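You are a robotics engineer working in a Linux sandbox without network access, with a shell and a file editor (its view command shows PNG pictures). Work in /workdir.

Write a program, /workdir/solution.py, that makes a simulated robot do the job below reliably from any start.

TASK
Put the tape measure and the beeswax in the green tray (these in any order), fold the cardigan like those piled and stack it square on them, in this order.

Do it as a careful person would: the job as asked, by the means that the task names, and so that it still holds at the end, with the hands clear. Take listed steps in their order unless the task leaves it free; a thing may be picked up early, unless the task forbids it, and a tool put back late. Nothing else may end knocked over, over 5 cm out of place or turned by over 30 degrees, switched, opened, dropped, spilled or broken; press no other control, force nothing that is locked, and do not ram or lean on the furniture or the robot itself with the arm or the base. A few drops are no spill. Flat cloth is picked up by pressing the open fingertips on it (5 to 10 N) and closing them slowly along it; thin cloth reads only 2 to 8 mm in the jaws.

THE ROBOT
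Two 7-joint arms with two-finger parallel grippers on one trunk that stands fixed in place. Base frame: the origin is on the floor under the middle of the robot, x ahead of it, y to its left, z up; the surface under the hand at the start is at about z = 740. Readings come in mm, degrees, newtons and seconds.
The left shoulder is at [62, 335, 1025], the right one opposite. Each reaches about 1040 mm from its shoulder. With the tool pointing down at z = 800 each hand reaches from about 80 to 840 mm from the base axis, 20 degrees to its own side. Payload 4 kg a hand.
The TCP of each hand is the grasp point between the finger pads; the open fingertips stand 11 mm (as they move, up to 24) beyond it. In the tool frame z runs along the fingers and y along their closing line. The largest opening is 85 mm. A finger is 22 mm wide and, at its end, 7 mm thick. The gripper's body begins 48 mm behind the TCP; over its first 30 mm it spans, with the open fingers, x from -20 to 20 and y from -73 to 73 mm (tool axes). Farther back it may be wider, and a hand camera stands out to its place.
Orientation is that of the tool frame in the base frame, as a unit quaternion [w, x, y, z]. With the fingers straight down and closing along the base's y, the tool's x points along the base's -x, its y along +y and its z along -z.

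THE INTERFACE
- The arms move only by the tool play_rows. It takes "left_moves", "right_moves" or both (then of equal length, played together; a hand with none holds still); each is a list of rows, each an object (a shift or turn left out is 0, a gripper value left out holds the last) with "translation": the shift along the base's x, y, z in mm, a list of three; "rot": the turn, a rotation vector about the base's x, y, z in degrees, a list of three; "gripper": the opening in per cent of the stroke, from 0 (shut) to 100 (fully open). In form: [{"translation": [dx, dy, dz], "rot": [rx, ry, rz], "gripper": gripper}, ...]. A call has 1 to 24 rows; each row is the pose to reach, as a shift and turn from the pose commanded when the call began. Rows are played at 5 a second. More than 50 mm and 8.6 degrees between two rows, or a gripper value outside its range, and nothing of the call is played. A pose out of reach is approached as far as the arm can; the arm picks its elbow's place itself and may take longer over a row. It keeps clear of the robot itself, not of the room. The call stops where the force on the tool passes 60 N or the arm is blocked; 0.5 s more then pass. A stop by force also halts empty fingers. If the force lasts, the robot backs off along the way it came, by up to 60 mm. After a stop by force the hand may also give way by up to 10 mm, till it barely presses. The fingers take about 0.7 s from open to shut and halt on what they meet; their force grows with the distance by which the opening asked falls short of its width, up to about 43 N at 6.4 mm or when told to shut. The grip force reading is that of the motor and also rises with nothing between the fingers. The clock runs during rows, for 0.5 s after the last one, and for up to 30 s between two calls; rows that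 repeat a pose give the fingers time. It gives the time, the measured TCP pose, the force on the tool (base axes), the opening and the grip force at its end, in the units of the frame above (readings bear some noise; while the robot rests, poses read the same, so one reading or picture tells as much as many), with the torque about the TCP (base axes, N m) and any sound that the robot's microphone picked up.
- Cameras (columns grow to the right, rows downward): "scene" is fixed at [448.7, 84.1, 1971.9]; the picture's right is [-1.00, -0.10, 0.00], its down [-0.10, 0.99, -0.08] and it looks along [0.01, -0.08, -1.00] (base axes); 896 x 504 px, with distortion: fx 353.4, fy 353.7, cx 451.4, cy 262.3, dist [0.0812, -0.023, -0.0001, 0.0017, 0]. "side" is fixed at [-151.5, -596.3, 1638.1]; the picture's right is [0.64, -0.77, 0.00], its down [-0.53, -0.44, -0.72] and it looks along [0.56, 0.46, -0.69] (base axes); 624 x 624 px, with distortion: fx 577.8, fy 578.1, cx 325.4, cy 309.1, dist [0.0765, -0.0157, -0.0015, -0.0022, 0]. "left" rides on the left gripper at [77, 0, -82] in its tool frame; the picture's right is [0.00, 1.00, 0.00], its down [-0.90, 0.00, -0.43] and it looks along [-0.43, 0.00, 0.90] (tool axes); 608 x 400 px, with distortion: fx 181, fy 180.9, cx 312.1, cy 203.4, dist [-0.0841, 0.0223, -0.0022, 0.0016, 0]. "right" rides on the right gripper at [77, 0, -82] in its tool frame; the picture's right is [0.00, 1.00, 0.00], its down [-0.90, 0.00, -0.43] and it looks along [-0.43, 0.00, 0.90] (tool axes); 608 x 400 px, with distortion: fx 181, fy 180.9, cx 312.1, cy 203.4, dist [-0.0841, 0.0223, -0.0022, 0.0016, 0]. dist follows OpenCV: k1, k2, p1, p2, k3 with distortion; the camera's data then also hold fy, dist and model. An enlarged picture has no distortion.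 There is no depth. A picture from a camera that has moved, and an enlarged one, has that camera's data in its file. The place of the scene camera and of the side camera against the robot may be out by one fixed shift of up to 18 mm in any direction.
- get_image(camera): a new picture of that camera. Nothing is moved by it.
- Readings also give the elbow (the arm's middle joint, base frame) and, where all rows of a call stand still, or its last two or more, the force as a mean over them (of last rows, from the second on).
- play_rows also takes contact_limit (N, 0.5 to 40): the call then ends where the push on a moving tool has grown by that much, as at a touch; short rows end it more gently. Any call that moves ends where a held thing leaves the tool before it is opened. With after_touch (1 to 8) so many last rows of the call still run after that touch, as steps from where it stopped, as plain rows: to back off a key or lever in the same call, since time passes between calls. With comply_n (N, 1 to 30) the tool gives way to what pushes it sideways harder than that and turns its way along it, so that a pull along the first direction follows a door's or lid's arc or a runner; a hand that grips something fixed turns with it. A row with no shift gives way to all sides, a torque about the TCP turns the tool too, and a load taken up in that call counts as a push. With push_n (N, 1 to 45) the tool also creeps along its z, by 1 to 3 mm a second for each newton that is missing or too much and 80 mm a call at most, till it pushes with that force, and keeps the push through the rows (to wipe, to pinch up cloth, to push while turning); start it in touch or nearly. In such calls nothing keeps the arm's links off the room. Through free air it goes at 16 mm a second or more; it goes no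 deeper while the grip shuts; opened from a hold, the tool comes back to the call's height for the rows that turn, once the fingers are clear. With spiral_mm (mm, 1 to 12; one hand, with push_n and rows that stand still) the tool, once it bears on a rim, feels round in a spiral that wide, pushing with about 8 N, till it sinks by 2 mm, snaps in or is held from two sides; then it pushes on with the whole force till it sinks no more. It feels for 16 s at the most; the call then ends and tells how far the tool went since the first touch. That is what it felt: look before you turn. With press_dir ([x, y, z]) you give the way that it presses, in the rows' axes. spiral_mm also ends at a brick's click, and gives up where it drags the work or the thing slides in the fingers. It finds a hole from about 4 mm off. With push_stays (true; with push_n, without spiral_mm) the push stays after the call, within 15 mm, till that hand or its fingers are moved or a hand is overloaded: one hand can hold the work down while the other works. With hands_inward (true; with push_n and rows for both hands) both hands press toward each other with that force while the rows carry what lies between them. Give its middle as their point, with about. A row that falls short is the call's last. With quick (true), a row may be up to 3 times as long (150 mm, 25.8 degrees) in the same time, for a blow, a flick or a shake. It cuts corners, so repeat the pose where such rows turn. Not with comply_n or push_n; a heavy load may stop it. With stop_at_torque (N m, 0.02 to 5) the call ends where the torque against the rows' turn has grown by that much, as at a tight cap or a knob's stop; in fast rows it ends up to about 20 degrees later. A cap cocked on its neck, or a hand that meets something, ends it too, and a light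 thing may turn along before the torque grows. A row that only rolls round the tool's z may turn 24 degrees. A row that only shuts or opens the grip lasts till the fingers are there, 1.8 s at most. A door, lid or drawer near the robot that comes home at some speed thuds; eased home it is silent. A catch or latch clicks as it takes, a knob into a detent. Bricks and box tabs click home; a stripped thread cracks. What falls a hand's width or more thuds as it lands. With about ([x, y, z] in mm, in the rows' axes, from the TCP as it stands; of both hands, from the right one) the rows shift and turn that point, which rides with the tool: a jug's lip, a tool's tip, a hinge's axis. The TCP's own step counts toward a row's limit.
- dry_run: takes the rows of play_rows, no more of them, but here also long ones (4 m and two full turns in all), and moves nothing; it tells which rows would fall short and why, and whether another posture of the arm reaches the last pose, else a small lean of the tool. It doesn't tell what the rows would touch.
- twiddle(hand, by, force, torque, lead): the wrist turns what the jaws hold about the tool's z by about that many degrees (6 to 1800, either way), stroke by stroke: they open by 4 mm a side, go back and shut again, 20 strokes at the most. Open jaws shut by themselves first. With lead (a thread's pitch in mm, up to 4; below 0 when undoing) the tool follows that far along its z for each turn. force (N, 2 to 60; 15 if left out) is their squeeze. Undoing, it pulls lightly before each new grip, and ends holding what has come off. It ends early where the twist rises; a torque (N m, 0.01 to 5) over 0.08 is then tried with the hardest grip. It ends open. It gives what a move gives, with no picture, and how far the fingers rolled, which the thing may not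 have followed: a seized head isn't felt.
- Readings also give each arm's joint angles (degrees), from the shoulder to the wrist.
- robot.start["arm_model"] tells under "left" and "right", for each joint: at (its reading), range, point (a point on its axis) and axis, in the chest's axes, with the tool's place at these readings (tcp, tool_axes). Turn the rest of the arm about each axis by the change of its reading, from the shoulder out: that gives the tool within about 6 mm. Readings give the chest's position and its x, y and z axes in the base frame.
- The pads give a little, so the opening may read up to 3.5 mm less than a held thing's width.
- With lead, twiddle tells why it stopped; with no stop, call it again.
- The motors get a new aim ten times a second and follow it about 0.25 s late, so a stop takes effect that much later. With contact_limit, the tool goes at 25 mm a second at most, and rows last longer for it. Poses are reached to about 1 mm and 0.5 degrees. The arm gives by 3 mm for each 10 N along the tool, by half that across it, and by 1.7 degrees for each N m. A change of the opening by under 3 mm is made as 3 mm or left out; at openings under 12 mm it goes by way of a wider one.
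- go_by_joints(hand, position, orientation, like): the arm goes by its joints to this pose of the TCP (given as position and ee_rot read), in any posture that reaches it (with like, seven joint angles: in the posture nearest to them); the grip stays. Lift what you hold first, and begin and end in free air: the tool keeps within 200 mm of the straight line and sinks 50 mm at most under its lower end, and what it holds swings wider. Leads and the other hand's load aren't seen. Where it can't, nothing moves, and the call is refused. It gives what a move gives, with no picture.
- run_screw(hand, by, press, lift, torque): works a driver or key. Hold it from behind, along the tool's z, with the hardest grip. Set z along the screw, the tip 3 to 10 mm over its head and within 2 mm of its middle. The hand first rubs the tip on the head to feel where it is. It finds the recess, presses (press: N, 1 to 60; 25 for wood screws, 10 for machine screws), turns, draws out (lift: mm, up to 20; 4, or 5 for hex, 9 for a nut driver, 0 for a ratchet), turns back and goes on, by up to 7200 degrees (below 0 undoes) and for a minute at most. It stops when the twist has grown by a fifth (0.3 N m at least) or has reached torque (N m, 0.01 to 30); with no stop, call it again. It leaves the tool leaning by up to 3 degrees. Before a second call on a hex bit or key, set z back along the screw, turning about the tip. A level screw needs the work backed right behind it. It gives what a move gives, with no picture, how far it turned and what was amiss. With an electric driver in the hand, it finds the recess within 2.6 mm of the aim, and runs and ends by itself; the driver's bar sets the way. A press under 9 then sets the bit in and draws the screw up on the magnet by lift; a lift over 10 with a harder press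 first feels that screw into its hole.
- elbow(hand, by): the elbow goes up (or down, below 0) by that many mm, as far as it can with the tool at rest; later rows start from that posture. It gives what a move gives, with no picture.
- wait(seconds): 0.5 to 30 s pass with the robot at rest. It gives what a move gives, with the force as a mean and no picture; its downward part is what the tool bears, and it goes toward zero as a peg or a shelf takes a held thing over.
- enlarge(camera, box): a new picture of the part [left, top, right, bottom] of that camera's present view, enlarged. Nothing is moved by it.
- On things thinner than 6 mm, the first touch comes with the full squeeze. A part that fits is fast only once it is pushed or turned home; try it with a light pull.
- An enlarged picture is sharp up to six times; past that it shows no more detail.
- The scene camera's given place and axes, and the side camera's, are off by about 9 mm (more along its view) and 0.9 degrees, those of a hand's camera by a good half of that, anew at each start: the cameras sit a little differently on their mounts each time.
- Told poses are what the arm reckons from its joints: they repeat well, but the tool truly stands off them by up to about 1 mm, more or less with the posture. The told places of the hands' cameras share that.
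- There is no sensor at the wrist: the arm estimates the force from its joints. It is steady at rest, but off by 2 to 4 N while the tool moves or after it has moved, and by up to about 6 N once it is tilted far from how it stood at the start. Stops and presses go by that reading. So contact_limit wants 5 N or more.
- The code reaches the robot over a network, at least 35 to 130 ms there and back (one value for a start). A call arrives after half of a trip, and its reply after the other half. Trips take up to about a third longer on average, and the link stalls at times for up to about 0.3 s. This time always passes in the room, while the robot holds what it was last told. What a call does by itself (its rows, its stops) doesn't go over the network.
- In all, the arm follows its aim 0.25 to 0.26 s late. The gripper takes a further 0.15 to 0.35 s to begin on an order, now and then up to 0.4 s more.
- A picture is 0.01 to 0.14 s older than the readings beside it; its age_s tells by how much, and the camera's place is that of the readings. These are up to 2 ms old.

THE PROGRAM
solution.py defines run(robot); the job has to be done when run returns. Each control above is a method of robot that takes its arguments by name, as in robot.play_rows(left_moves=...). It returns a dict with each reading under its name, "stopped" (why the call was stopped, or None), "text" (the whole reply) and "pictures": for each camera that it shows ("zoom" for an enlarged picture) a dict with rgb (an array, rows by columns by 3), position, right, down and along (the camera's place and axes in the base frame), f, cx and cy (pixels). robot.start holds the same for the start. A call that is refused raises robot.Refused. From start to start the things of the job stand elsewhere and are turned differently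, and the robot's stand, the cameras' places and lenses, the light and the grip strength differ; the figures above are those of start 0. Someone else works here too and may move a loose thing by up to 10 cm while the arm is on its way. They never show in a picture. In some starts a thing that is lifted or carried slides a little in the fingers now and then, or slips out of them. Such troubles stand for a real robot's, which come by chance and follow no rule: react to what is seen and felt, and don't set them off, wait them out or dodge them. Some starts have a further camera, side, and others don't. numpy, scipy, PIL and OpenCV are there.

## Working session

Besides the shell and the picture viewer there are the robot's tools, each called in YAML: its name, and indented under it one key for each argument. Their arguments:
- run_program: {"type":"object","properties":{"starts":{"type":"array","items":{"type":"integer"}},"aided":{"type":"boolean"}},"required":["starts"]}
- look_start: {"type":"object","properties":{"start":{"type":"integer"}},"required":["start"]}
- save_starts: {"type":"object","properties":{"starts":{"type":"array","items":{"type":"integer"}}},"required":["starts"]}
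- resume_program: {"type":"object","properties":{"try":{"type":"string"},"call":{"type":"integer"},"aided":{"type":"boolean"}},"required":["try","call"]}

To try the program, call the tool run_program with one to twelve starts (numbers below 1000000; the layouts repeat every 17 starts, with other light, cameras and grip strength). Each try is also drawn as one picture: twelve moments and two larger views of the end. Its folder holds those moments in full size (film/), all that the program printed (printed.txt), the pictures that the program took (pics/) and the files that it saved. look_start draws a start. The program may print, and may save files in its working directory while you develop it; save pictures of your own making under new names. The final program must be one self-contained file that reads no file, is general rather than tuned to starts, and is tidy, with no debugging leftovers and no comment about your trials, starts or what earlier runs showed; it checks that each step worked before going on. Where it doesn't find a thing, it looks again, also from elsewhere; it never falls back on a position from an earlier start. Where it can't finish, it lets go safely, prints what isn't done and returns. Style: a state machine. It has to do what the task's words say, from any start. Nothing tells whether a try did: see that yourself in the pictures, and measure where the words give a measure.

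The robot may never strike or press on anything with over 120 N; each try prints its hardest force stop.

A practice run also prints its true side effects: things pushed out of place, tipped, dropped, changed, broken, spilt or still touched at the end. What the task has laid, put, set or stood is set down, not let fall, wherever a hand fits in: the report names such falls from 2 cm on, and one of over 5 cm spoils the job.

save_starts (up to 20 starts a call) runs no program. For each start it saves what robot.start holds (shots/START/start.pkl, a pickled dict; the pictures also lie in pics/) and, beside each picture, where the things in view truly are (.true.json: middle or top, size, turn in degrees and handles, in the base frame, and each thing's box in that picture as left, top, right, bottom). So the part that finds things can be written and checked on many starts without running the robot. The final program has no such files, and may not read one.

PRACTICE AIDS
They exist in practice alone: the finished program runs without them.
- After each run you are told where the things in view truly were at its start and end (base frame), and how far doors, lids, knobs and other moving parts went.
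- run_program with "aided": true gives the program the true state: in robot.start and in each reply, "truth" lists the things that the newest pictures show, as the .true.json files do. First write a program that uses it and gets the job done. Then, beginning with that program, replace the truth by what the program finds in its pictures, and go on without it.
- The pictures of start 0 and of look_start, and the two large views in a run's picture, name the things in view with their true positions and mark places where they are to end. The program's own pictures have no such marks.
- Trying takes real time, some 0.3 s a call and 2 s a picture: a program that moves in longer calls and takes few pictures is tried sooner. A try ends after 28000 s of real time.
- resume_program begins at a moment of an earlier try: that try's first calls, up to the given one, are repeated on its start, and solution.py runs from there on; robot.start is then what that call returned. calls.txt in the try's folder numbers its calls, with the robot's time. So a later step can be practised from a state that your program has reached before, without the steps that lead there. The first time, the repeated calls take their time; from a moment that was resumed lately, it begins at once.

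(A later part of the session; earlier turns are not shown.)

View /workdir/tmp/a.png

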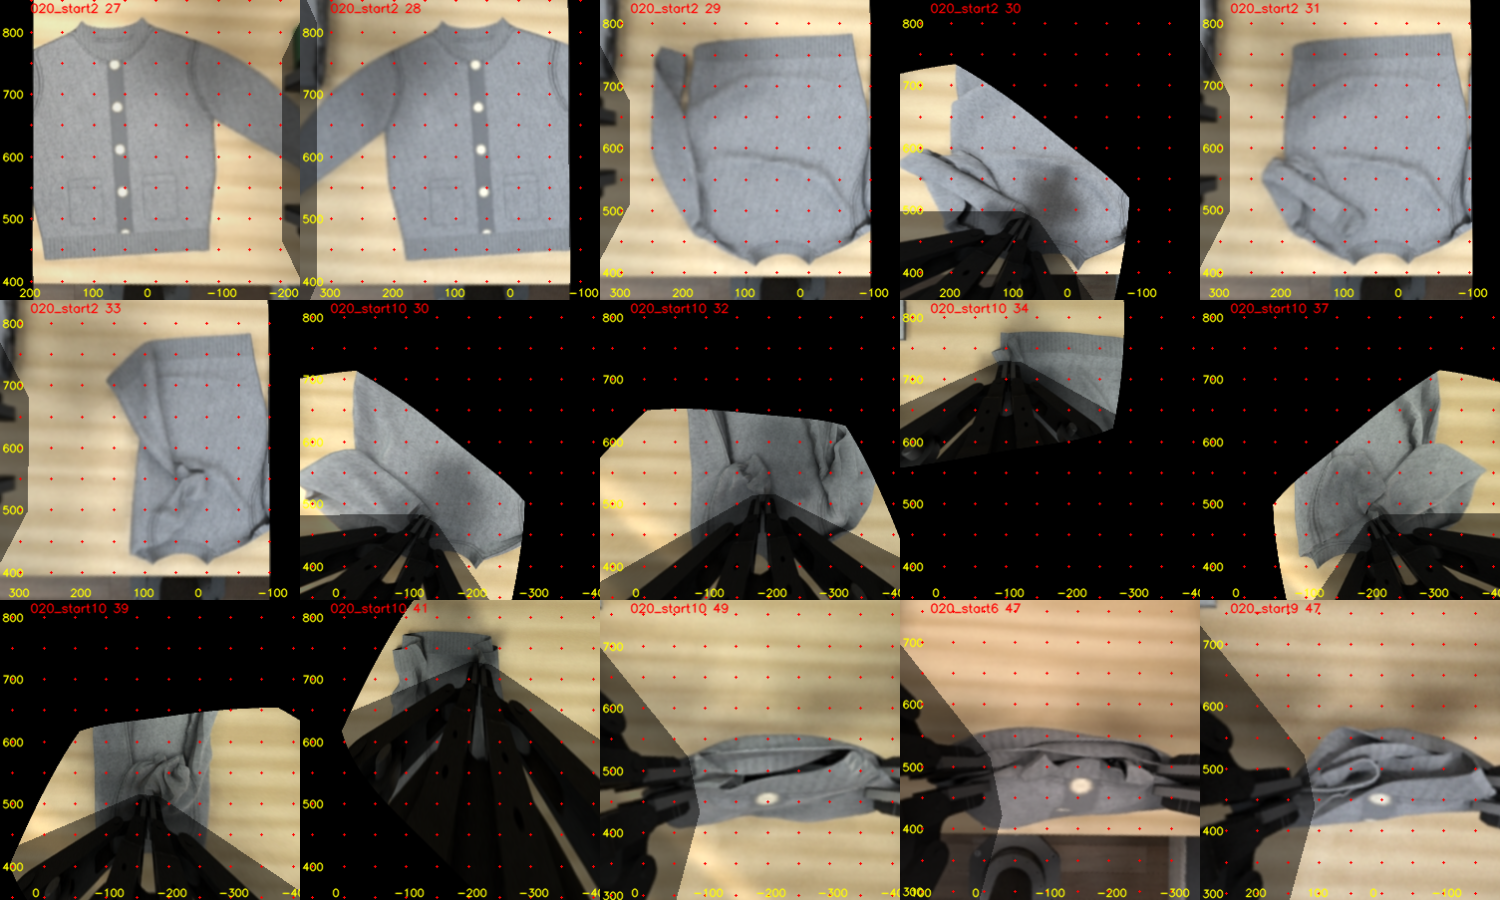

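```bash
cd /workdir; ls; cat build.py; cat src/a_base.py
```

```text
a.png
build.py
dev
pics
runs
shots
solution.py
src
start0
tmp
"""build.py [final] [stop=a,b] [from=TRY:STATE[:N]] [extra=file]"""
import sys,glob,ast
opt=dict(a.split('=',1) if '=' in a else (a,1) for a in sys.argv[1:])
src=''.join(open(f).read().rstrip('\n')+'\n\n\n' for f in sorted(glob.glob('/workdir/src/*.py'))).rstrip('\n')+'\n'
if 'final' not in opt:
    res=None
    if 'from' in opt:
        t,s,*n=opt['from'].split(':')
        L=[l for l in open(f'/workdir/runs/{t}/states.txt') if l.split("'")[1]==s]
        res=L[int(n[0]) if n else 0].strip(); print('resume at call',res.split(',')[0][1:])
    states="survey find_pile put_away turn_round turn_over fold_sides fold_in_half stack check_stack spread".split()
    src+=f"\nSTATES={states!r}\nSTOP_AT={opt.get('stop','').split(',')!r}\nRESUME={res}\n"
    if 'extra' in opt: src+=''.join(open(f'/workdir/dev/{f}.py').read() for f in opt['extra'].split(','))
    src+=open('/workdir/dev/hooks.py').read()
compile(src,'solution.py','exec'); open('/workdir/solution.py','w').write(src)
"""Puts the tape measure and the beeswax in the tray, folds the cardigan and stacks it on the pile.

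Everything is found with the two hand cameras. The cardigan is laid on its face, its sleeves and
sides are folded in, its collar half is folded over the hem half, and both hands lay the packet on
the pile. Lengths are in mm and angles in degrees, in the base frame.
"""
from collections import Counter, namedtuple

import cv2
import numpy as np
from scipy import ndimage
from scipy.optimize import least_squares
from scipy.spatial.transform import Rotation as Rot

TABLE = 740.0
HANDS = ("left", "right")
SIDE = {"left": 1, "right": -1}
OTHER = {"left": "right", "right": "left"}
SHOULDER = {hand: np.array([62.0, 335.0 * SIDE[hand], 1025.0]) for hand in HANDS}
X, Y, Z = np.eye(3)
STROKE = 85.0  # the jaws' widest opening
TIP = 22.0  # from the TCP to the fingertips; all places of a hand are those of its tips
WRIST = 332.0  # from the fingertips back to the middle of the wrist
NEAR, FAR = 268.0, 705.0  # how near to the shoulder and how far from it the wrist can be
HELD = 0.9  # jaws that read more than this have cloth between them

Way = namedtuple("Way", "tip rot opening", defaults=(None,))


class Trouble(Exception):
    """A step did not work."""


# ---------------------------------------------------------------- geometry

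def unit(vector):
    return np.asarray(vector, float) / max(np.linalg.norm(vector), 1e-9)


def at(place, z):
    return np.array([place[0], place[1], z], float)


def level(heading):
    """The level unit vector at this angle from the base's x."""
    return np.array([np.cos(np.radians(heading)), np.sin(np.radians(heading)), 0.0])


def heading_of(vector):
    return float(np.degrees(np.arctan2(vector[1], vector[0])))


def wrap(angle, period=360.0):
    return (angle + period / 2) % period - period / 2


def about(axis, angle):
    return Rot.from_rotvec(np.radians(angle) * unit(axis))


def upright(yaw):
    """Fingers straight down, closing along yaw + 90, with the camera toward yaw + 180."""
    return about(Z, yaw) * about(Y, 180)


def leaning(direction, angle):
    """The turn that swings the fingers from straight down toward a level direction."""
    return about(np.cross(-Z, direction), angle)


def lean_and_yaw(hand, rot):
    """Splits an orientation into a lean and a yaw, counted the way this wrist can turn."""
    fingers = rot.apply(Z)
    lean = unit(np.cross(-Z, fingers)) * np.arccos(np.clip(-fingers[2], -1, 1))
    yaw = heading_of(-(Rot.from_rotvec(-lean) * rot).apply(X))
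    return lean, 120 * SIDE[hand] + wrap(yaw - 120 * SIDE[hand])


def within_reach(hand, tip, rot, margin=0.0):
    """The orientation nearest to rot that keeps the wrist within the arm's reach."""
    back, home = -rot.apply(Z), SHOULDER[hand] - tip
    gap = np.linalg.norm(home)
    limits = [np.arccos(np.clip((gap ** 2 + WRIST ** 2 - span ** 2) / (2 * gap * WRIST), -1, 1))
              for span in (NEAR + margin, FAR - margin)]
    angle = np.arccos(np.clip(back @ home / gap, -1, 1))
    return about(np.cross(home, back), np.degrees(np.clip(angle, *limits) - angle)) * rot


def level_reach(hand, tip, rot):
    """Leans about the closing line as far as the reach needs, so the fingertips stay level."""
    def cost(lean):
        leant = about(rot.apply(Y), lean) * rot
        rest = (within_reach(hand, tip, leant, 8) * leant.inv()).magnitude()
        return abs(lean) + 5 * np.degrees(rest)

    lean = min(range(-30, 31, 2), key=cost)
    return within_reach(hand, tip, about(rot.apply(Y), lean) * rot)


class Frame:
    """A place and a heading on the table: u runs ahead, v to the left."""

    def __init__(self, origin, heading):
        self.origin, self.heading = at(origin, 0), heading
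        self.u, self.v = level(heading), level(heading + 90)

    def point(self, u, v, z=TABLE):
        return self.origin + u * self.u + v * self.v + z * Z

    def local(self, points):
        shifted = np.asarray(points, float)[..., :2] - self.origin[:2]
        return shifted @ self.u[:2], shifted @ self.v[:2]


def extent(along, across, middle, half_width):
    """The least and the greatest value of along, in the band where across is near middle."""
    band = along[np.abs(across - middle) <= half_width]
    if len(band) < 4:
        raise Trouble("there is no cloth where it should be")
    return band.min(), band.max()


# ---------------------------------------------------------------- the arms

class Arms:
    """Moves the hands by the places of their fingertips."""

    def __init__(self, robot):
        self.robot, self.reading = robot, robot.start

    def rot(self, hand):
        w, x, y, z = self.reading[hand + "_ee_rot"]
        return Rot.from_quat([x, y, z, w])

    def tip(self, hand):
        return np.array(self.reading[hand + "_position"]) + self.rot(hand).apply(TIP * Z)

    def width(self, hand):
        return self.reading[hand + "_gripper_width"]

    def gripping(self, hand):
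        return self.width(hand) > HELD and self.reading[hand + "_grip_force"] > 2

    def shifted(self, hand, shift, opening=None):
        return Way(self.tip(hand) + shift, self.rot(hand), opening)

    def move(self, ways, step=46.0, **options):
        """Goes through each hand's list of ways; tells whether a touch ended the move."""
        rows = self._rows(ways, step)
        count = len(next(iter(rows.values())))
        for part in np.array_split(np.arange(count), -(-count // 24)):
            if self._play({hand: [rows[hand][i] for i in part] for hand in rows}, **options):
                return True
        for hand, (*_, last) in rows.items():
            turn = np.degrees((last.rot * self.rot(hand).inv()).magnitude())
            if np.linalg.norm(last.tip - self.tip(hand)) > 15 or turn > 12:
                raise Trouble(f"the {hand} hand fell short of {last.tip.round()}")
        return False

    def stand_by(self):
        """Takes each hand to its own side, in a posture that is far from the joints' ends."""
        for hand in HANDS:
            x, y, z, w = upright(SIDE[hand] * 90).as_quat().tolist()
            self.reading = self.robot.go_by_joints(
                hand=hand, position=[450.0, SIDE[hand] * 320.0, TABLE + 260],
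                orientation=[w, x, y, z], like=[0, 25, 0, 90, 0, 65, 90])

    def grip(self, openings):
        self._play({hand: [self.shifted(hand, 0, opening)] for hand, opening in openings.items()})

    def pinch(self, inward, opening):
        """Presses the open fingertips on cloth and shuts them, the outer toward the inner one."""
        shut = [0, 0, 1 / 6, 2 / 6, 3 / 6, 4 / 6, 5 / 6, 1, 1, 1]
        idle = max(-self.rot(hand).apply(Z) @ self.reading[hand + "_wrist_force"] for hand in inward)
        self._play({hand: [self.shifted(hand, 0.42 * opening * k * way, opening * (1 - k))
                           for k in shut] for hand, way in inward.items()}, push_n=7.5 + float(np.clip(idle, 0, 6)))
        return all(self.width(hand) > HELD for hand in inward)

    def unpinch(self, outward, opening):
        """A pinch in reverse, which spreads the gathered cloth again."""
        self._play({hand: [self.shifted(hand, 0.42 * opening * k * way, opening * k)
                           for k in (0.2, 0.4, 0.6, 0.8, 1, 1)] for hand, way in outward.items()})

    def _rows(self, ways, step):
        rows = {hand: [Way(self.tip(hand), self.rot(hand))] for hand in ways}
        begins = {hand: rows[hand][0] for hand in ways}
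        for ends in zip(*ways.values()):
            ends = dict(zip(ways, ends))
            count = max(1, *(int(np.ceil(np.linalg.norm(ends[hand].tip - begins[hand].tip) / step))
                             for hand in ways))
            while True:
                leg = {hand: self._leg(hand, begins[hand], ends[hand], count) for hand in ways}
                over = max(self._stride([rows[hand][-1]] + leg[hand]) for hand in ways)
                if over <= 1:
                    break
                if count > 200:
                    raise Trouble("no smooth way was found for the arm")
                count = max(count + 1, int(count * over))
            for hand in ways:
                rows[hand] += leg[hand]
            begins = ends
        return {hand: rows[hand][1:] for hand in ways}

    @staticmethod
    def _leg(hand, begin, end, count):
        (lean0, yaw0), (lean1, yaw1) = lean_and_yaw(hand, begin.rot), lean_and_yaw(hand, end.rot)
        leg = []
        for k in np.arange(1, count + 1) / count:
            tip = begin.tip + k * (end.tip - begin.tip)
            rot = Rot.from_rotvec(lean0 + k * (lean1 - lean0)) * upright(yaw0 + k * (yaw1 - yaw0))
            leg.append(Way(tip, within_reach(hand, tip, rot), end.opening))
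        return leg

    @staticmethod
    def _stride(rows):
        """The longest step between these rows, as a share of what a row may have."""
        rots = Rot.concatenate([row.rot for row in rows])
        places = np.array([row.tip for row in rows]) - rots.apply(TIP * Z)
        return max(np.linalg.norm(np.diff(places, axis=0), axis=1).max() / 48.5,
                   np.degrees((rots[1:] * rots[:-1].inv()).magnitude()).max() / 8.3)

    def _play(self, rows, **options):
        for hand, ways in rows.items():
            place, back = np.array(self.reading[hand + "_position"]), self.rot(hand).inv()
            options[hand + "_moves"] = moves = []
            for way in ways:
                moves.append({"translation": (way.tip - way.rot.apply(TIP * Z) - place).tolist(),
                              "rot": np.degrees((way.rot * back).as_rotvec()).tolist()})
                if way.opening is not None:
                    moves[-1]["gripper"] = float(np.clip(100 * way.opening / STROKE, 0, 100))
        self.reading = self.robot.play_rows(**options)
        stopped = self.reading["stopped"]
        if stopped and "contact_limit" not in options:
            raise Trouble(f"the arm was stopped: {stopped}")
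        return bool(stopped)
```

```bash
cd /workdir; cat src/b_eyes.py
```

```text
# ---------------------------------------------------------------- seeing

class Camera:
    """A hand camera's picture, with the camera's pose corrected by how it sits on its mount."""

    def __init__(self, picture, opening, mount=(0.0,) * 6):
        self.picture, self.opening = picture, opening
        told = np.array([picture["right"], picture["down"], picture["along"]], float).T
        self.axes = told @ Rot.from_rotvec(np.radians(mount[3:])).as_matrix()
        self.place = np.array(picture["position"], float) + told @ np.array(mount[:3])

    def slopes(self, points):
        """The rays to points, as their right and down parts for each unit along the view."""
        rays = (np.asarray(points, float) - self.place) @ self.axes
        depth = np.maximum(rays[..., 2], 1e-3)
        return rays[..., 0] / depth, rays[..., 1] / depth

    def pixels(self, x, y):
        picture = self.picture
        k1, k2, p1, p2, k3 = picture.get("dist", (0,) * 5)
        r2 = x * x + y * y
        scale = 1 + r2 * (k1 + r2 * (k2 + r2 * k3))
        column = x * scale + 2 * p1 * x * y + p2 * (r2 + 2 * x * x)
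        row = y * scale + 2 * p2 * x * y + p1 * (r2 + 2 * y * y)
        return (picture["cx"] + picture["f"] * column,
                picture["cy"] + picture.get("fy", picture["f"]) * row)

    def on_fingers(self, x, y):
        """Which rays meet the camera's own gripper."""
        toward = np.maximum(0.43 + 0.9 * y, 1e-3)
        short = 108 - 0.13 * self.opening - 64 * (0.9 - 0.43 * y) / toward
        aside = np.abs(64 * x / toward)
        return (short > 0) & (aside < self.opening / 2 + 14 + 0.9 * short)


class View:
    """A picture redrawn as a plan of the level z, with its colours told from the table's."""

    def __init__(self, camera, z, centre, radius, edge=0.0, cell=1.5):
        self.camera, self.z, self.edge, self.cell = camera, z, edge, cell
        steps = np.arange(-radius, radius + cell, cell)
        self.grid = np.stack(np.meshgrid(centre[0] + steps, centre[1] + steps, indexing="ij"), -1)
        x, y = camera.slopes(np.dstack([self.grid, np.full(self.grid.shape[:2], z)]))
        x, y = np.clip(x, -4, 4), np.clip(y, -4, 4)
        columns, rows = (part.astype(np.float32) for part in camera.pixels(x, y))
        photo = np.ascontiguousarray(camera.picture["rgb"], np.float32)
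        self.seen = ((columns > 1) & (columns < photo.shape[1] - 2) & (rows > 1)
                     & (rows < photo.shape[0] - 2) & ~camera.on_fingers(x, y))
        self.rgb = cv2.remap(cv2.GaussianBlur(photo, (0, 0), 0.7), columns, rows, cv2.INTER_LINEAR)
        red, green, blue = np.log(self.rgb + 4).transpose(2, 0, 1)
        red, yellow = red - green, green - blue
        wood = (self.seen & (np.abs(red - 0.13) < 0.19) & (np.abs(yellow - 0.27) < 0.15)
                & (green > 4.4))
        if wood.sum() < 100:
            raise Trouble("the table is not in view")
        self.red, self.yellow, self.light = (part - np.median(part[wood])
                                             for part in (red, yellow, green))

    def colour(self, name):
        red, yellow, light = self.red, self.yellow, self.light
        glare, dark = self.rgb[..., 0] > 243, np.maximum(-light, 0)
        if name == "grey":
            mask = (yellow + 0.2 * red < -0.145) & (red > -0.36) & ~glare
            mask &= self.grid[..., 0] > self.edge
        elif name in ("orange", "yellow"):
            waxen = (yellow > 0.31) & (red < 0.3 * yellow)
            mask = (red + yellow > 0.2 + 0.6 * dark) & (yellow > 0.1) & (waxen == (name == "yellow"))
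        elif name == "green":
            mask = (red < -0.36) & (yellow > -0.12)
        else:
            mask = (np.abs(red + 0.02) < 0.17) & (np.abs(yellow) < 0.13) & (light > -0.8)
            mask |= glare & (np.abs(red) < 0.24) & (yellow < 0.2)
        return mask & self.seen

    def disc(self, diameter):
        size = int(diameter / self.cell) | 1
        return cv2.getStructuringElement(cv2.MORPH_ELLIPSE, (size, size))

    def blobs(self, name, least_width=4.5):
        """The patches of a colour, as masks, the largest first."""
        mask = cv2.morphologyEx(self.colour(name).astype(np.uint8), cv2.MORPH_OPEN,
                                self.disc(least_width))
        _, labels, stats, _ = cv2.connectedComponentsWithStats(mask, connectivity=4)
        order = 1 + np.argsort(-stats[1:, cv2.CC_STAT_AREA])
        return [labels == label for label in order[:12]]

    def area(self, mask):
        return mask.sum() * self.cell ** 2

    def whole(self, mask):
        """Whether a patch lies wholly in view."""
        rim = ndimage.binary_dilation(mask, iterations=2)
        return rim[1:-1, 1:-1].sum() == rim.sum() and bool(self.seen[rim].all())

    def sample(self, values, points):
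        index = (np.asarray(points, float)[..., :2] - self.grid[0, 0]) / self.cell
        return ndimage.map_coordinates(values.astype(np.float32), np.moveaxis(index, -1, 0), order=1)

    def cloth(self, near, least_width=4.5):
        """The points of the piece of grey cloth that covers most of the area round a place."""
        close = np.linalg.norm(self.grid - near[:2], axis=-1) < 70
        piece = max(self.blobs("grey"), key=lambda mask: (mask & close).sum(), default=None)
        if piece is None or self.area(piece & close) < 1500:
            raise Trouble("there is no cloth where it should be")
        piece = cv2.morphologyEx(ndimage.binary_fill_holes(piece).astype(np.uint8), cv2.MORPH_OPEN,
                                 self.disc(least_width), borderValue=0)
        labels, count = ndimage.label(piece)
        if count == 0:
            raise Trouble("the cloth is too narrow")
        best = 1 + np.argmax(ndimage.sum(close, labels, range(1, count + 1)))
        return self.grid[labels == best]

    def table_edge(self, place):
        """The x at which the table ends toward the robot, in line with a place."""
        band = np.abs(self.grid[0, :, 1] - place[1]) < 100
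        bare = ndimage.binary_opening(self.colour("wood")[:, band].mean(1) > 0.7, np.ones(5))
        if not bare.any() or self.grid[bare.argmax(), 0, 0] > place[0]:
            raise Trouble("the table's edge is not in view")
        return self.grid[bare.argmax(), 0, 0]

    def buttons(self):
        """The middles of the small bright spots that lie on grey cloth."""
        spot, ground = (cv2.GaussianBlur(self.light, (0, 0), size / self.cell) for size in (3, 11))
        rise = spot - ground
        peaks = (rise > 0.13) & (rise == cv2.dilate(rise, self.disc(30))) & self.seen
        grey, ring = self.colour("grey"), np.array([level(a)[:2] for a in range(0, 360, 20)])
        found = []
        for i, j in np.argwhere(peaks):
            place, reach = self.grid[i, j], int(12 / self.cell)
            around = self.sample(self.light, place + 14 * ring)
            if (spot[i, j] - around.max() < 0.13 or min(i, j) < reach
                    or self.sample(grey, place + 20 * ring).mean() < 0.85):
                continue
            window = np.s_[i - reach:i + reach + 1, j - reach:j + reach + 1]
            weight = np.maximum(self.light[window] - (spot[i, j] + np.median(around)) / 2, 0)
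            found.append(np.tensordot(weight, self.grid[window], 2) / weight.sum())
        return np.array(found).reshape(-1, 2)

    def row(self, least, most):
        """The longest row of buttons in view, if it has a fitting number of them."""
        row = button_row(self.buttons())
        return row if least <= len(row) <= most else None

    def tray(self):
        """The tray's frame, with u along its short side, if it is wholly in view."""
        for mask in self.blobs("green", 3)[:1]:
            frame, length, width = rectangle(self.grid[mask])
            if self.whole(mask) and 90 < min(length, width) and max(length, width) < 200:
                return Frame(frame.origin, wrap(frame.heading + (90 if length > width else 0), 180))
        return None

    def thing(self, thing):
        """The place of a thing that is told by its colour and size, if it is wholly in view."""
        for mask in self.blobs(thing.colour, 10):
            if thing.least_area < self.area(mask) < thing.most_area and self.whole(mask):
                return at(self.grid[mask].mean(0), 0)
        return None


def button_row(buttons):
    """The longest row of buttons: evenly spaced and in a line."""
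    best = buttons[:0]
    for first in buttons:
        for second in buttons:
            if not 50 < np.linalg.norm(second - first) < 90:
                continue
            row = [first, second]
            while True:
                misses = np.linalg.norm(buttons - (2 * row[-1] - row[-2]), axis=1)
                if misses.min() > 14:
                    break
                row.append(buttons[misses.argmin()])
            if len(row) > len(best):
                best = np.array(row)
    return best


def meeting_point(rays):
    """The point nearest to all rays, each given by two of its points."""
    across = [np.eye(3) - np.outer(unit(end - start), unit(end - start)) for start, end in rays]
    return np.linalg.solve(sum(across), sum(a @ start for a, (start, _) in zip(across, rays)))


def rectangle(points, heading=0.0):
    """The smallest rectangle round points: its frame, nearest to heading, its length and width."""
    turn = cv2.minAreaRect(points.astype(np.float32))[2]
    frame = Frame((0, 0), heading + wrap(turn - heading, 90))
    u, v = frame.local(points)
    middle = frame.point((u.min() + u.max()) / 2, (v.min() + v.max()) / 2)
    return Frame(middle, frame.heading), np.ptp(u), np.ptp(v)


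class Eyes:
    """Takes pictures with the hand cameras and knows how these sit on their mounts."""

    def __init__(self, arms):
        self.arms = arms
        self.mounts = {hand: np.zeros(6) for hand in HANDS}
        self.edge = 0.0  # the x of the table's near edge, once it is known

    def shoot(self, hand, place, z, radius=300):
        picture = self.arms.robot.get_image(camera=hand)["pictures"][hand]
        camera = Camera(picture, self.arms.width(hand), self.mounts[hand])
        return View(camera, z, place, radius, self.edge)

    def look(self, hand, place, z, yaw=90, height=260, radius=300):
        """Looks down on a place with one hand, while the other keeps out of its way."""
        yaw, other = SIDE[hand] * yaw, OTHER[hand]
        ways = {hand: [Way(at(place, TABLE + height) + 57 * level(yaw), upright(yaw))]}
        clear = SIDE[other] * max(SIDE[other] * place[1] + 340, 150)
        if SIDE[other] * (clear - self.arms.tip(other)[1]) > 50:
            ways[other] = [Way(np.array([450, clear, TABLE + 220]), upright(SIDE[other] * 100))]
        self.arms.move(ways)
        return self.shoot(hand, place, z, radius)

    def calibrate(self, views, marks):
        """Finds the mounts for which all (hand, view) pairs agree on the buttons near marks."""
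        sights = []
        for hand, view in views:
            buttons = view.buttons()
            gaps = np.linalg.norm(buttons[:, None] - marks[None], axis=-1)
            rows, columns = np.nonzero(gaps < 28)
            if len(rows):
                spots = np.column_stack([buttons[rows], np.full(len(rows), view.z)])
                sights.append((hand, view.camera.picture, columns, view.camera.slopes(spots)))
        counts = Counter(hand for hand, _, columns, _ in sights if len(columns) >= 2)
        if min(counts[hand] for hand in HANDS) < 3:
            raise Trouble("too few pictures show the buttons")

        def misfit(values):
            mounts, places = dict(zip(HANDS, values[:12].reshape(2, 6))), values[12:].reshape(-1, 3)
            parts = [values[:12] / np.tile([4, 4, 5, 0.45, 0.45, 0.45], 2),
                     (places[:, 2] - TABLE - 5) / 2, (places[:, :2] - marks).ravel() / 50]
            for hand, picture, columns, seen in sights:
                slopes = Camera(picture, 0, mounts[hand]).slopes(places[columns])
                parts.append(np.subtract(slopes, seen).ravel() / 0.002)
            return np.concatenate(parts)

        start = np.concatenate([np.zeros(12), *(at(mark, TABLE + 5) for mark in marks)])
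        fit = least_squares(misfit, start, loss="soft_l1", f_scale=2, max_nfev=40)
        self.mounts = dict(zip(HANDS, fit.x[:12].reshape(2, 6)))
```

```bash
cd /workdir; cat src/c_cloth.py src/d_job.py
```

```text
# ---------------------------------------------------------------- handling cloth

def fold_over(arms, hand, place, target, yaws, height, opening):
    """One hand pinches the cloth at place and lays it over to target, along an arc."""
    place, target = at(place, TABLE + 8), at(target, TABLE + 16)
    back, closing = unit(at(place - target, 0)), level(yaws[0] + 90)
    first = level_reach(hand, place, upright(yaws[0]))
    last = leaning(back, 15) * level_reach(hand, target, upright(yaws[1]))
    arms.move({hand: [Way(place + 66 * Z, first, opening), Way(place, first)]})
    if not arms.pinch({hand: -np.sign(closing @ back) * closing}, opening):
        raise Trouble("the pinch caught no cloth")
    start, turn = arms.tip(hand), (last * first.inv()).as_rotvec()
    count = int(6 + np.linalg.norm(target - start) / 45)
    arms.move({hand: [Way(start + (target - start) * (1 - np.cos(np.pi * k)) / 2
                          + height * np.sin(np.pi * k) * Z, Rot.from_rotvec(k * turn) * first)
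                      for k in np.arange(1, count + 1) / count]})
    arms.grip({hand: 25})
    arms.move({hand: [arms.shifted(hand, shift - 10 * back) for shift in ([-5, 0, 20], [-50, 0, 70])]})


class Hold:
    """Both hands on one edge of the cloth, their cameras inward and their wrists leant apart.

    The edge faces along a frame's u (facing 1) or against it (facing -1) and falls back to both
    sides by slope. A station is the point between the hands, their heading, how far the edge has
    been turned over, and how much of that turn the fingers have made with it.
    """

    def __init__(self, arms, facing, slope, lean=20):
        self.arms, self.facing, self.slope, self.lean = arms, facing, facing * slope, lean
        self.station, self.half_span, self.opening = None, None, None

    def rot(self, hand, heading, turn, pitch):
        side = SIDE[hand]
        rest = about(level(side * self.slope), -side * self.lean) * upright(side * (90 + self.slope))
        return (about(Z, heading) * about(Y, -self.facing * turn)
                * about(level(side * self.slope + 90), self.facing * (turn - pitch)) * rest)

    def outward(self, hand, heading):
        return self.facing * level(heading + SIDE[hand] * self.slope)

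    def take(self, frame, edges, opening, inside, pitch=0):
        """Pinches at each hand's (u, v) of the edge, with the inner finger that far inside."""
        ways = {}
        for hand, edge in edges.items():
            place = (frame.point(*edge, TABLE + 12)
                     + (opening / 2 - inside) * self.outward(hand, frame.heading))
            rot = level_reach(hand, place, self.rot(hand, frame.heading, 0, pitch))
            ways[hand] = [Way(place + 90 * Z + 30 * SIDE[hand] * frame.v, rot, opening),
                          Way(place + 20 * Z, rot), Way(place, rot)]
        self.arms.move(ways)
        if not self.arms.pinch({hand: -self.outward(hand, frame.heading) for hand in HANDS}, opening):
            raise Trouble("the pinch caught no cloth")
        left, right = (self.arms.tip(hand) for hand in HANDS)
        self.opening, self.half_span = opening, np.linalg.norm(left - right) / 2
        self.station = np.array([*(left + right) / 2, frame.heading, 0, pitch])
        return Frame(self.station[:3], frame.heading)

    def go(self, frame, stations, step=30):
        """Goes through stations given in a frame as (u, height over the table, turn, pitch)."""
        ways = {hand: [] for hand in HANDS}
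        for u, height, turn, pitch in stations:
            station = np.array([*frame.point(u, 0, TABLE + height), frame.heading, turn, pitch])
            parts = int(abs(station[3] - self.station[3]) // 15) + 1
            for x, y, z, *angles in np.linspace(self.station, station, parts + 1)[1:]:
                for hand in HANDS:
                    tip = [x, y, z] + SIDE[hand] * self.half_span * level(angles[0] + 90)
                    ways[hand].append(Way(tip, self.rot(hand, *angles)))
            self.station = station
        self.arms.move(ways, step)
        if min(self.arms.width(hand) for hand in HANDS) < HELD:
            raise Trouble("the cloth slipped out of the fingers")

    def release(self):
        """Lets go of the edge as it lies, turned over or not, and lifts the hands off it."""
        frame = Frame(self.station[:3], self.station[3])
        if self.station[4] > 90:
            self.arms.grip({hand: 21 for hand in HANDS})
            away = -30 * self.facing * frame.u + 12 * Z
        else:
            self.arms.unpinch({hand: self.outward(hand, frame.heading) for hand in HANDS},
                              self.opening)
            away = 35 * Z
        self.arms.move({hand: [self.arms.shifted(hand, away + SIDE[hand] * aside * frame.v + up * Z)
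                               for aside, up in ((8, 0), (35, 65))] for hand in HANDS})


# ---------------------------------------------------------------- the job

Thing = namedtuple("Thing", "name colour width least_area most_area")
THINGS = (Thing("tape measure", "orange", 52, 1500, 4200), Thing("beeswax", "yellow", 42, 750, 2800))
CLOTH = TABLE + 4  # the level of cloth that lies flat
COLLAR_X = 412.0  # where the collar has to lie for the hands to reach every fold
SHOULDER_V = 140.0  # how far from the cardigan's middle its shoulders are held
HALF_WIDTH = 80.0  # of the cardigan with its sides folded in
TRIES = 4


class Job:
    """A state machine: each state is a method that does one step and returns the next state."""

    def __init__(self, robot):
        self.robot, self.arms = robot, Arms(robot)
        self.eyes = Eyes(self.arms)
        self.loose, self.tries = list(THINGS), Counter()
        self.folded = self.stacked = False
        self.middle = np.array([550.0, 0.0, 0.0])  # of the cardigan as it was found
        self.pile = self.tray = None
        self.free_end = 1  # of the tray
        self.frame = None  # of the cardigan while it is folded
        self.sides = list(HANDS)  # that are still to be folded in

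    def work(self, state):
        failures = Counter()
        while state and failures[state] < TRIES:
            try:
                state = state()
            except (Trouble, self.robot.Refused) as trouble:
                print(f"{state.__name__}: {trouble}")
                failures[state] += 1
                self.let_go()
        for thing in self.loose:
            print(f"Not done: the {thing.name} is not in the tray.")
        if not self.folded:
            print("Not done: the cardigan is not folded.")
        if not self.stacked:
            print("Not done: the cardigan is not stacked square on the pile.")

    def let_go(self):
        """Lowers what the hands hold until it rests, opens them and lifts them clear."""
        arms = self.arms

        def to_height(hands, height, keep):
            return {hand: [arms.shifted(hand, keep(TABLE + height - arms.tip(hand)[2], 0) * Z)]
                    for hand in hands}

        try:
            busy = [hand for hand in HANDS if arms.gripping(hand)]
            if busy:
                arms.move(to_height(busy, 100, min))
                arms.move(to_height(busy, 5, min), contact_limit=8)
            arms.grip({hand: min(arms.width(hand) + 22, STROKE) for hand in HANDS})
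            arms.move(to_height(HANDS, 180, max))
            arms.stand_by()
        except (Trouble, self.robot.Refused) as trouble:
            print(f"let_go: {trouble}")

    def count_try(self, step, most):
        self.tries[step] += 1
        if self.tries[step] > most:
            raise Trouble(f"{step} keeps going wrong")

    # ---- finding things

    def hand_for(self, place):
        return "left" if place[1] > self.middle[1] else "right"

    def search(self, name, find, z, side, last_seen=None):
        """Looks where a thing was last seen, then all over the table, beginning on one side."""
        places = [] if last_seen is None else [last_seen]
        places += [self.middle + [ahead, side * aside, 0] for aside in (320, 0, -320)
                   for ahead in (30, -130, 170)]
        for place in places:
            found = find(self.eyes.look(self.hand_for(place), place, z, height=240, radius=340))
            if found is not None:
                return found
        raise Trouble(f"the {name} is nowhere to be seen")

    def survey(self):
        """Finds the cardigan and the pile, and by the buttons how the cameras sit on the hands."""
        self.arms.stand_by()
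        row = self.search("cardigan", lambda view: view.row(4, 9), CLOTH, -1, self.middle)
        self.middle = at(row.mean(0), 0)
        posts = ((30, 230), (90, 110), (165, 230), (90, 260))
        views = [(hand, self.eyes.look(hand, self.middle, CLOTH, yaw, height))
                 for hand in ("right", "left") for yaw, height in posts]
        self.eyes.calibrate(views, row)
        self.eyes.edge = self.eyes.shoot("left", self.middle, TABLE, 330).table_edge(self.middle)
        self.pile = at(self.search("pile", self.pile_buttons, TABLE + 50, 1).mean(0), TABLE + 50)
        return self.put_away

    def pile_buttons(self, view):
        spots = view.buttons()
        row = button_row(spots[np.abs(spots[:, 1] - self.middle[1]) > 170])
        return row if len(row) == 2 else None

    def measure_pile(self):
        """The frame and the top level of the pile; two views of its buttons give the level."""
        place = self.search("pile", self.pile_buttons, self.pile[2], 1, self.pile).mean(0)
        rays = []
        for shift in (-100, 15):
            view = self.eyes.look(self.hand_for(place), at(place, 0) + shift * X, self.pile[2],
                                  height=210, radius=260)
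            row = self.pile_buttons(view)
            if row is None:
                raise Trouble("the pile's buttons are not in view")
            rays.append((view.camera.place, at(row.mean(0), view.z)))
        self.pile = meeting_point(rays)
        view = View(view.camera, self.pile[2] - 10, self.pile, 220, self.eyes.edge)
        frame, length, width = rectangle(view.cloth(self.pile, 40))
        if not (140 < length < 230 and 140 < width < 230):
            raise Trouble("the pile's outline is not clear")
        return frame, self.pile[2] - 2

    # ---- the tape measure and the beeswax

    def put_away(self):
        """Looks whether the next loose thing is in the tray, and puts it there if it is not."""
        thing, side = self.loose[0], -np.sign(self.pile[1] - self.middle[1])
        self.tray = self.search("tray", View.tray, TABLE + 24, side, self.tray and self.tray.origin)
        place = self.search(thing.name, lambda view: view.thing(thing), TABLE + 12, side,
                            self.tray.origin)
        u, v = self.tray.local(place)
        if abs(u) < 40 and abs(v) < 65:
            self.loose.pop(0)
            self.free_end = -1 if v > 0 else 1
            return self.put_away if self.loose else self.turn_over
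        self.count_try(f"putting the {thing.name} away", 8)
        hand = self.hand_for(self.tray.origin)
        self.set_down(hand, thing, self.pick_up(hand, thing, place))
        return self.put_away

    def pick_up(self, hand, thing, place):
        """Grips a thing where the fingers have room, and tells the yaw of the grip."""
        arms, opening = self.arms, thing.width + 26
        for _ in range(3):
            view = self.eyes.look(hand, place, TABLE + 12, height=100, radius=200)
            guess, place = place, view.thing(thing)
            if place is None:
                raise Trouble(f"the {thing.name} has gone from its place")
            if np.linalg.norm(place - guess) < 30:
                break
        free = view.colour("wood") | (view.grid[..., 0] < self.eyes.edge + 5)

        def hindrance(yaw):
            spots = [place + way * (opening / 2 + out) * level(yaw + 90) + aside * level(yaw)
                     for way in (-1, 1) for out in (-2, 6, 14) for aside in (-12, 0, 12)]
            return 1 - view.sample(free, spots).mean() + abs(abs(yaw) - 90) / 400

        yaw = min(SIDE[hand] * np.arange(15, 181, 15), key=hindrance)
        grasp = at(place, TABLE + 6)
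        rot = level_reach(hand, grasp, upright(yaw))
        arms.move({hand: [Way(grasp - 40 * rot.apply(Z), rot, opening)]})
        if arms.move({hand: [Way(grasp, rot)]}, contact_limit=12):
            raise Trouble(f"the fingers met something on their way round the {thing.name}")
        arms.grip({hand: 0})
        arms.move({hand: [arms.shifted(hand, 36 * Z)]})
        if abs(arms.width(hand) - thing.width) > 10:
            raise Trouble(f"the {thing.name} is not in the fingers")
        return yaw

    def set_down(self, hand, thing, yaw):
        """Carries the held thing just over the rim and sets it in the free end of the tray."""
        arms, held = self.arms, self.arms.width(hand)
        rot = about(Z, SIDE[hand] * 90 + self.tray.heading - yaw) * arms.rot(hand)
        spot = self.tray.point(0, self.free_end * 36, arms.tip(hand)[2])
        before = Frame(spot, self.tray.heading).point(-105, SIDE[hand] * 75, spot[2])
        arms.move({hand: [Way(before, rot)]}, step=35)
        view = self.eyes.shoot(hand, spot, TABLE + 12, 200)
        ring = [spot + (thing.width / 2 + 4) * level(angle) for angle in range(0, 360, 15)]
        if view.sample(view.colour("green"), ring).mean() < 0.8:
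            raise Trouble("the place in the tray is not free")
        arms.move({hand: [Way(spot, rot), Way(spot - 12 * Z, rot)]}, step=30)
        if arms.width(hand) < held - 10:
            raise Trouble(f"the {thing.name} slipped out of the fingers")
        arms.move({hand: [Way(spot - 36 * Z, rot)]}, contact_limit=6)
        arms.grip({hand: held + 10})
        arms.move({hand: [arms.shifted(hand, 70 * Z)]})

    # ---- the cardigan

    def face_up_cardigan(self):
        """The frame of the open cardigan, with u toward its collar, and its points in the frame."""
        row = self.search("cardigan", lambda view: view.row(4, 9), CLOTH, -1, self.middle)
        frame = Frame(row.mean(0), heading_of(row[-1] - row[0]))
        points = np.vstack([
            self.eyes.look(hand, frame.origin + SIDE[hand] * 50 * Y, CLOTH).cloth(frame.origin)
            for hand in ("right", "left")])
        u, v = frame.local(points)
        if np.median(u[(np.abs(v) > 155) & (np.abs(v) < 185)]) < 0:
            frame = Frame(frame.origin, frame.heading + 180)
        return Frame(frame.origin, wrap(frame.heading)), *frame.local(points)

    def turn_over(self):
        """Lifts the cardigan by its shoulders and lays it on its face, with its collar near."""
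        frame, u, v = self.face_up_cardigan()
        length = extent(u, v, 0, 60)[1] - extent(u, v, 0, 60)[0]
        hold = Hold(self.arms, 1, 24)
        grip = hold.take(frame, {hand: (extent(u, v, SIDE[hand] * SHOULDER_V, 1.5)[1],
                                        SIDE[hand] * SHOULDER_V) for hand in HANDS}, 38, 30)
        hold.go(grip, [(-15, 44, 0, 0), (-60, 210, 80, 20)], 35)
        between = (self.pile[1] + self.tray.origin[1]) / 2
        self.frame = Frame((max(COLLAR_X, self.eyes.edge + 26), between), 0)
        hem, top = length + 13, length - 35
        hold.go(self.frame, [(hem, top, 90, 40)] * 7, 35)
        hold.go(self.frame, [(hem - 45, top - 45, 90, 40), (hem - 200, top - 195, 120, 40),
                             (73, 35, 170, 35), (48, 14, 180, 35)], 28)
        hold.release()
        return self.fold_sides

    def outline(self, hand, aside):
        """The points of the cardigan on its face, in its frame, which is moved to its collar."""
        middle = self.frame.point(180, 0)
        points = self.eyes.look(hand, middle + SIDE[hand] * aside * Y, CLOTH).cloth(middle, 12)
        u, v = self.frame.local(points)
        if not self.tries["folding the left side"]:
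            tips = [points[band][u[band].argmin()] for band in (abs(v - 50) < 35, abs(v + 50) < 35)]
            self.frame = Frame(np.mean(tips, 0), 0)
        return self.frame.local(points)

    def fold_sides(self):
        """Makes the next fold that a side needs: the sleeve, the shoulder, then the lower part."""
        hand = self.sides[0]
        side = SIDE[hand]
        u, v = self.outline(hand, 50)
        v = side * v

        def fold(place, target, yaws, height, opening):
            self.count_try(f"folding the {hand} side", 8)
            ends = [self.frame.point(along, side * aside) for along, aside in (place, target)]
            fold_over(self.arms, hand, *ends, side * np.array(yaws), height, opening)
            return self.fold_sides

        sleeve = (v > 150) & (u > 235)
        if sleeve.sum() > 150:
            cuff = sleeve & (u > u[sleeve].max() - 25)
            place = (u[cuff].max() - 11, max(v[cuff].mean(), v[cuff].max() - 24))
            return fold(place, (65, 40), (90, 148), 100, 34)
        if extent(v, u, 130, 70)[1] > HALF_WIDTH + 35:
            edge = extent(v, u, 112, 8)[1]
            return fold((112, edge - 17), (104, 2 * HALF_WIDTH + 25 - edge), (180, 180),
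                        0.37 * edge, 42)
        edge = extent(v, u, 315, 11)[1]
        if edge > HALF_WIDTH + 14:
            return fold((315, edge + 2), (315, 2 * HALF_WIDTH + 10 - edge), (180, 180), 45, 34)
        self.sides.pop(0)
        return self.fold_sides if self.sides else self.fold_in_half

    def fold_in_half(self):
        """Draws the folded strip nearer by its shoulders and lays them on its hem."""
        u, v = self.outline("right", 0)
        right, left = extent(v, u, 35, 15)
        edges = {hand: (extent(u, v, aside - SIDE[hand] * 8, 5)[0], aside - SIDE[hand] * 4)
                 for hand, aside in zip(HANDS, (left, right))}
        hem = self.frame.point(extent(u, v, 0, 40)[1], 0)
        hold = Hold(self.arms, -1, 25)
        grip = hold.take(self.frame, edges, 42, 35)
        span, drag = grip.local(hem)[0], hem[0] - 610
        hold.go(grip, [(-20, 20, 0, 0)])
        hold.half_span += 5
        start = Frame(grip.point(-drag, 0), grip.heading)
        hold.go(start, [(along * span, max(height * span, 22), 180 * along, pitch)
                        for along, height, pitch in ((0, 0, 0), (0.1, 0.15, 0), (0.25, 0.28, 0),
                                                     (0.42, 0.46, 5), (0.6, 0.46, 10))])
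        view = self.eyes.shoot("left", start.point(span, 0), CLOTH, 150)
        hem = extent(*start.local(view.cloth(start.point(span - 10, 0))), 0, 30)[1]
        end = hem - 37
        hold.go(start, [(end - 0.2 * span, 0.26 * span, 144, 25),
                        (end - 0.07 * span, 0.15 * span, 167, 35), (end, 18, 180, 35)], 25)
        hold.release()
        self.frame = Frame(start.point(hem - 88, 0), start.heading)
        self.folded = True
        return self.stack

    def stack(self):
        """Takes all layers at the collar end, and lays the packet on the pile, fold end first."""
        pile, top = self.measure_pile()
        view = self.eyes.look("left", self.frame.origin, TABLE + 10, height=200, radius=200)
        points = view.cloth(self.frame.origin, 12)
        row = view.row(2, 3)
        if row is None:
            raise Trouble("the cardigan's buttons are not on top")
        frame, length, width = rectangle(points)
        u, v = frame.local(points)
        hold = Hold(self.arms, 1, 12, 22)
        grip = hold.take(frame, {hand: (extent(u, v, SIDE[hand] * 64, 11)[1], SIDE[hand] * 68)
                                 for hand in HANDS}, 56, 49, -5)
        hold.half_span += 3
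        hold.go(grip, [(-10, 45, 0, 0), (-90, 145, 0, 0), (-90, 220, 0, 0)])
        ahead, aside = frame.local(grip.origin)
        hang, rise, near = ahead + length / 2, top - TABLE, -length / 2
        goal = Frame(pile.point(0, aside), pile.heading)
        hold.go(goal, [(near + 15, rise + hang + 30, 0, 0)] * 2, 35)
        hold.go(goal, [(near + 25, rise + hang, 0, 0), (near + 75, rise + hang - 55, 0, 0),
                       (ahead - 17, rise + 36, 0, 0), (ahead + 3, rise + 14, 0, 0)], 20)
        hold.release()
        self.frame = pile
        return self.check_stack

    def check_stack(self):
        view = self.eyes.look("left", self.frame.origin, self.pile[2] + 8, height=240, radius=200)
        self.eyes.look("left", self.middle, CLOTH)
        self.stacked = True
        return None


def run(robot):
    job = Job(robot)
    job.work(job.survey)
```

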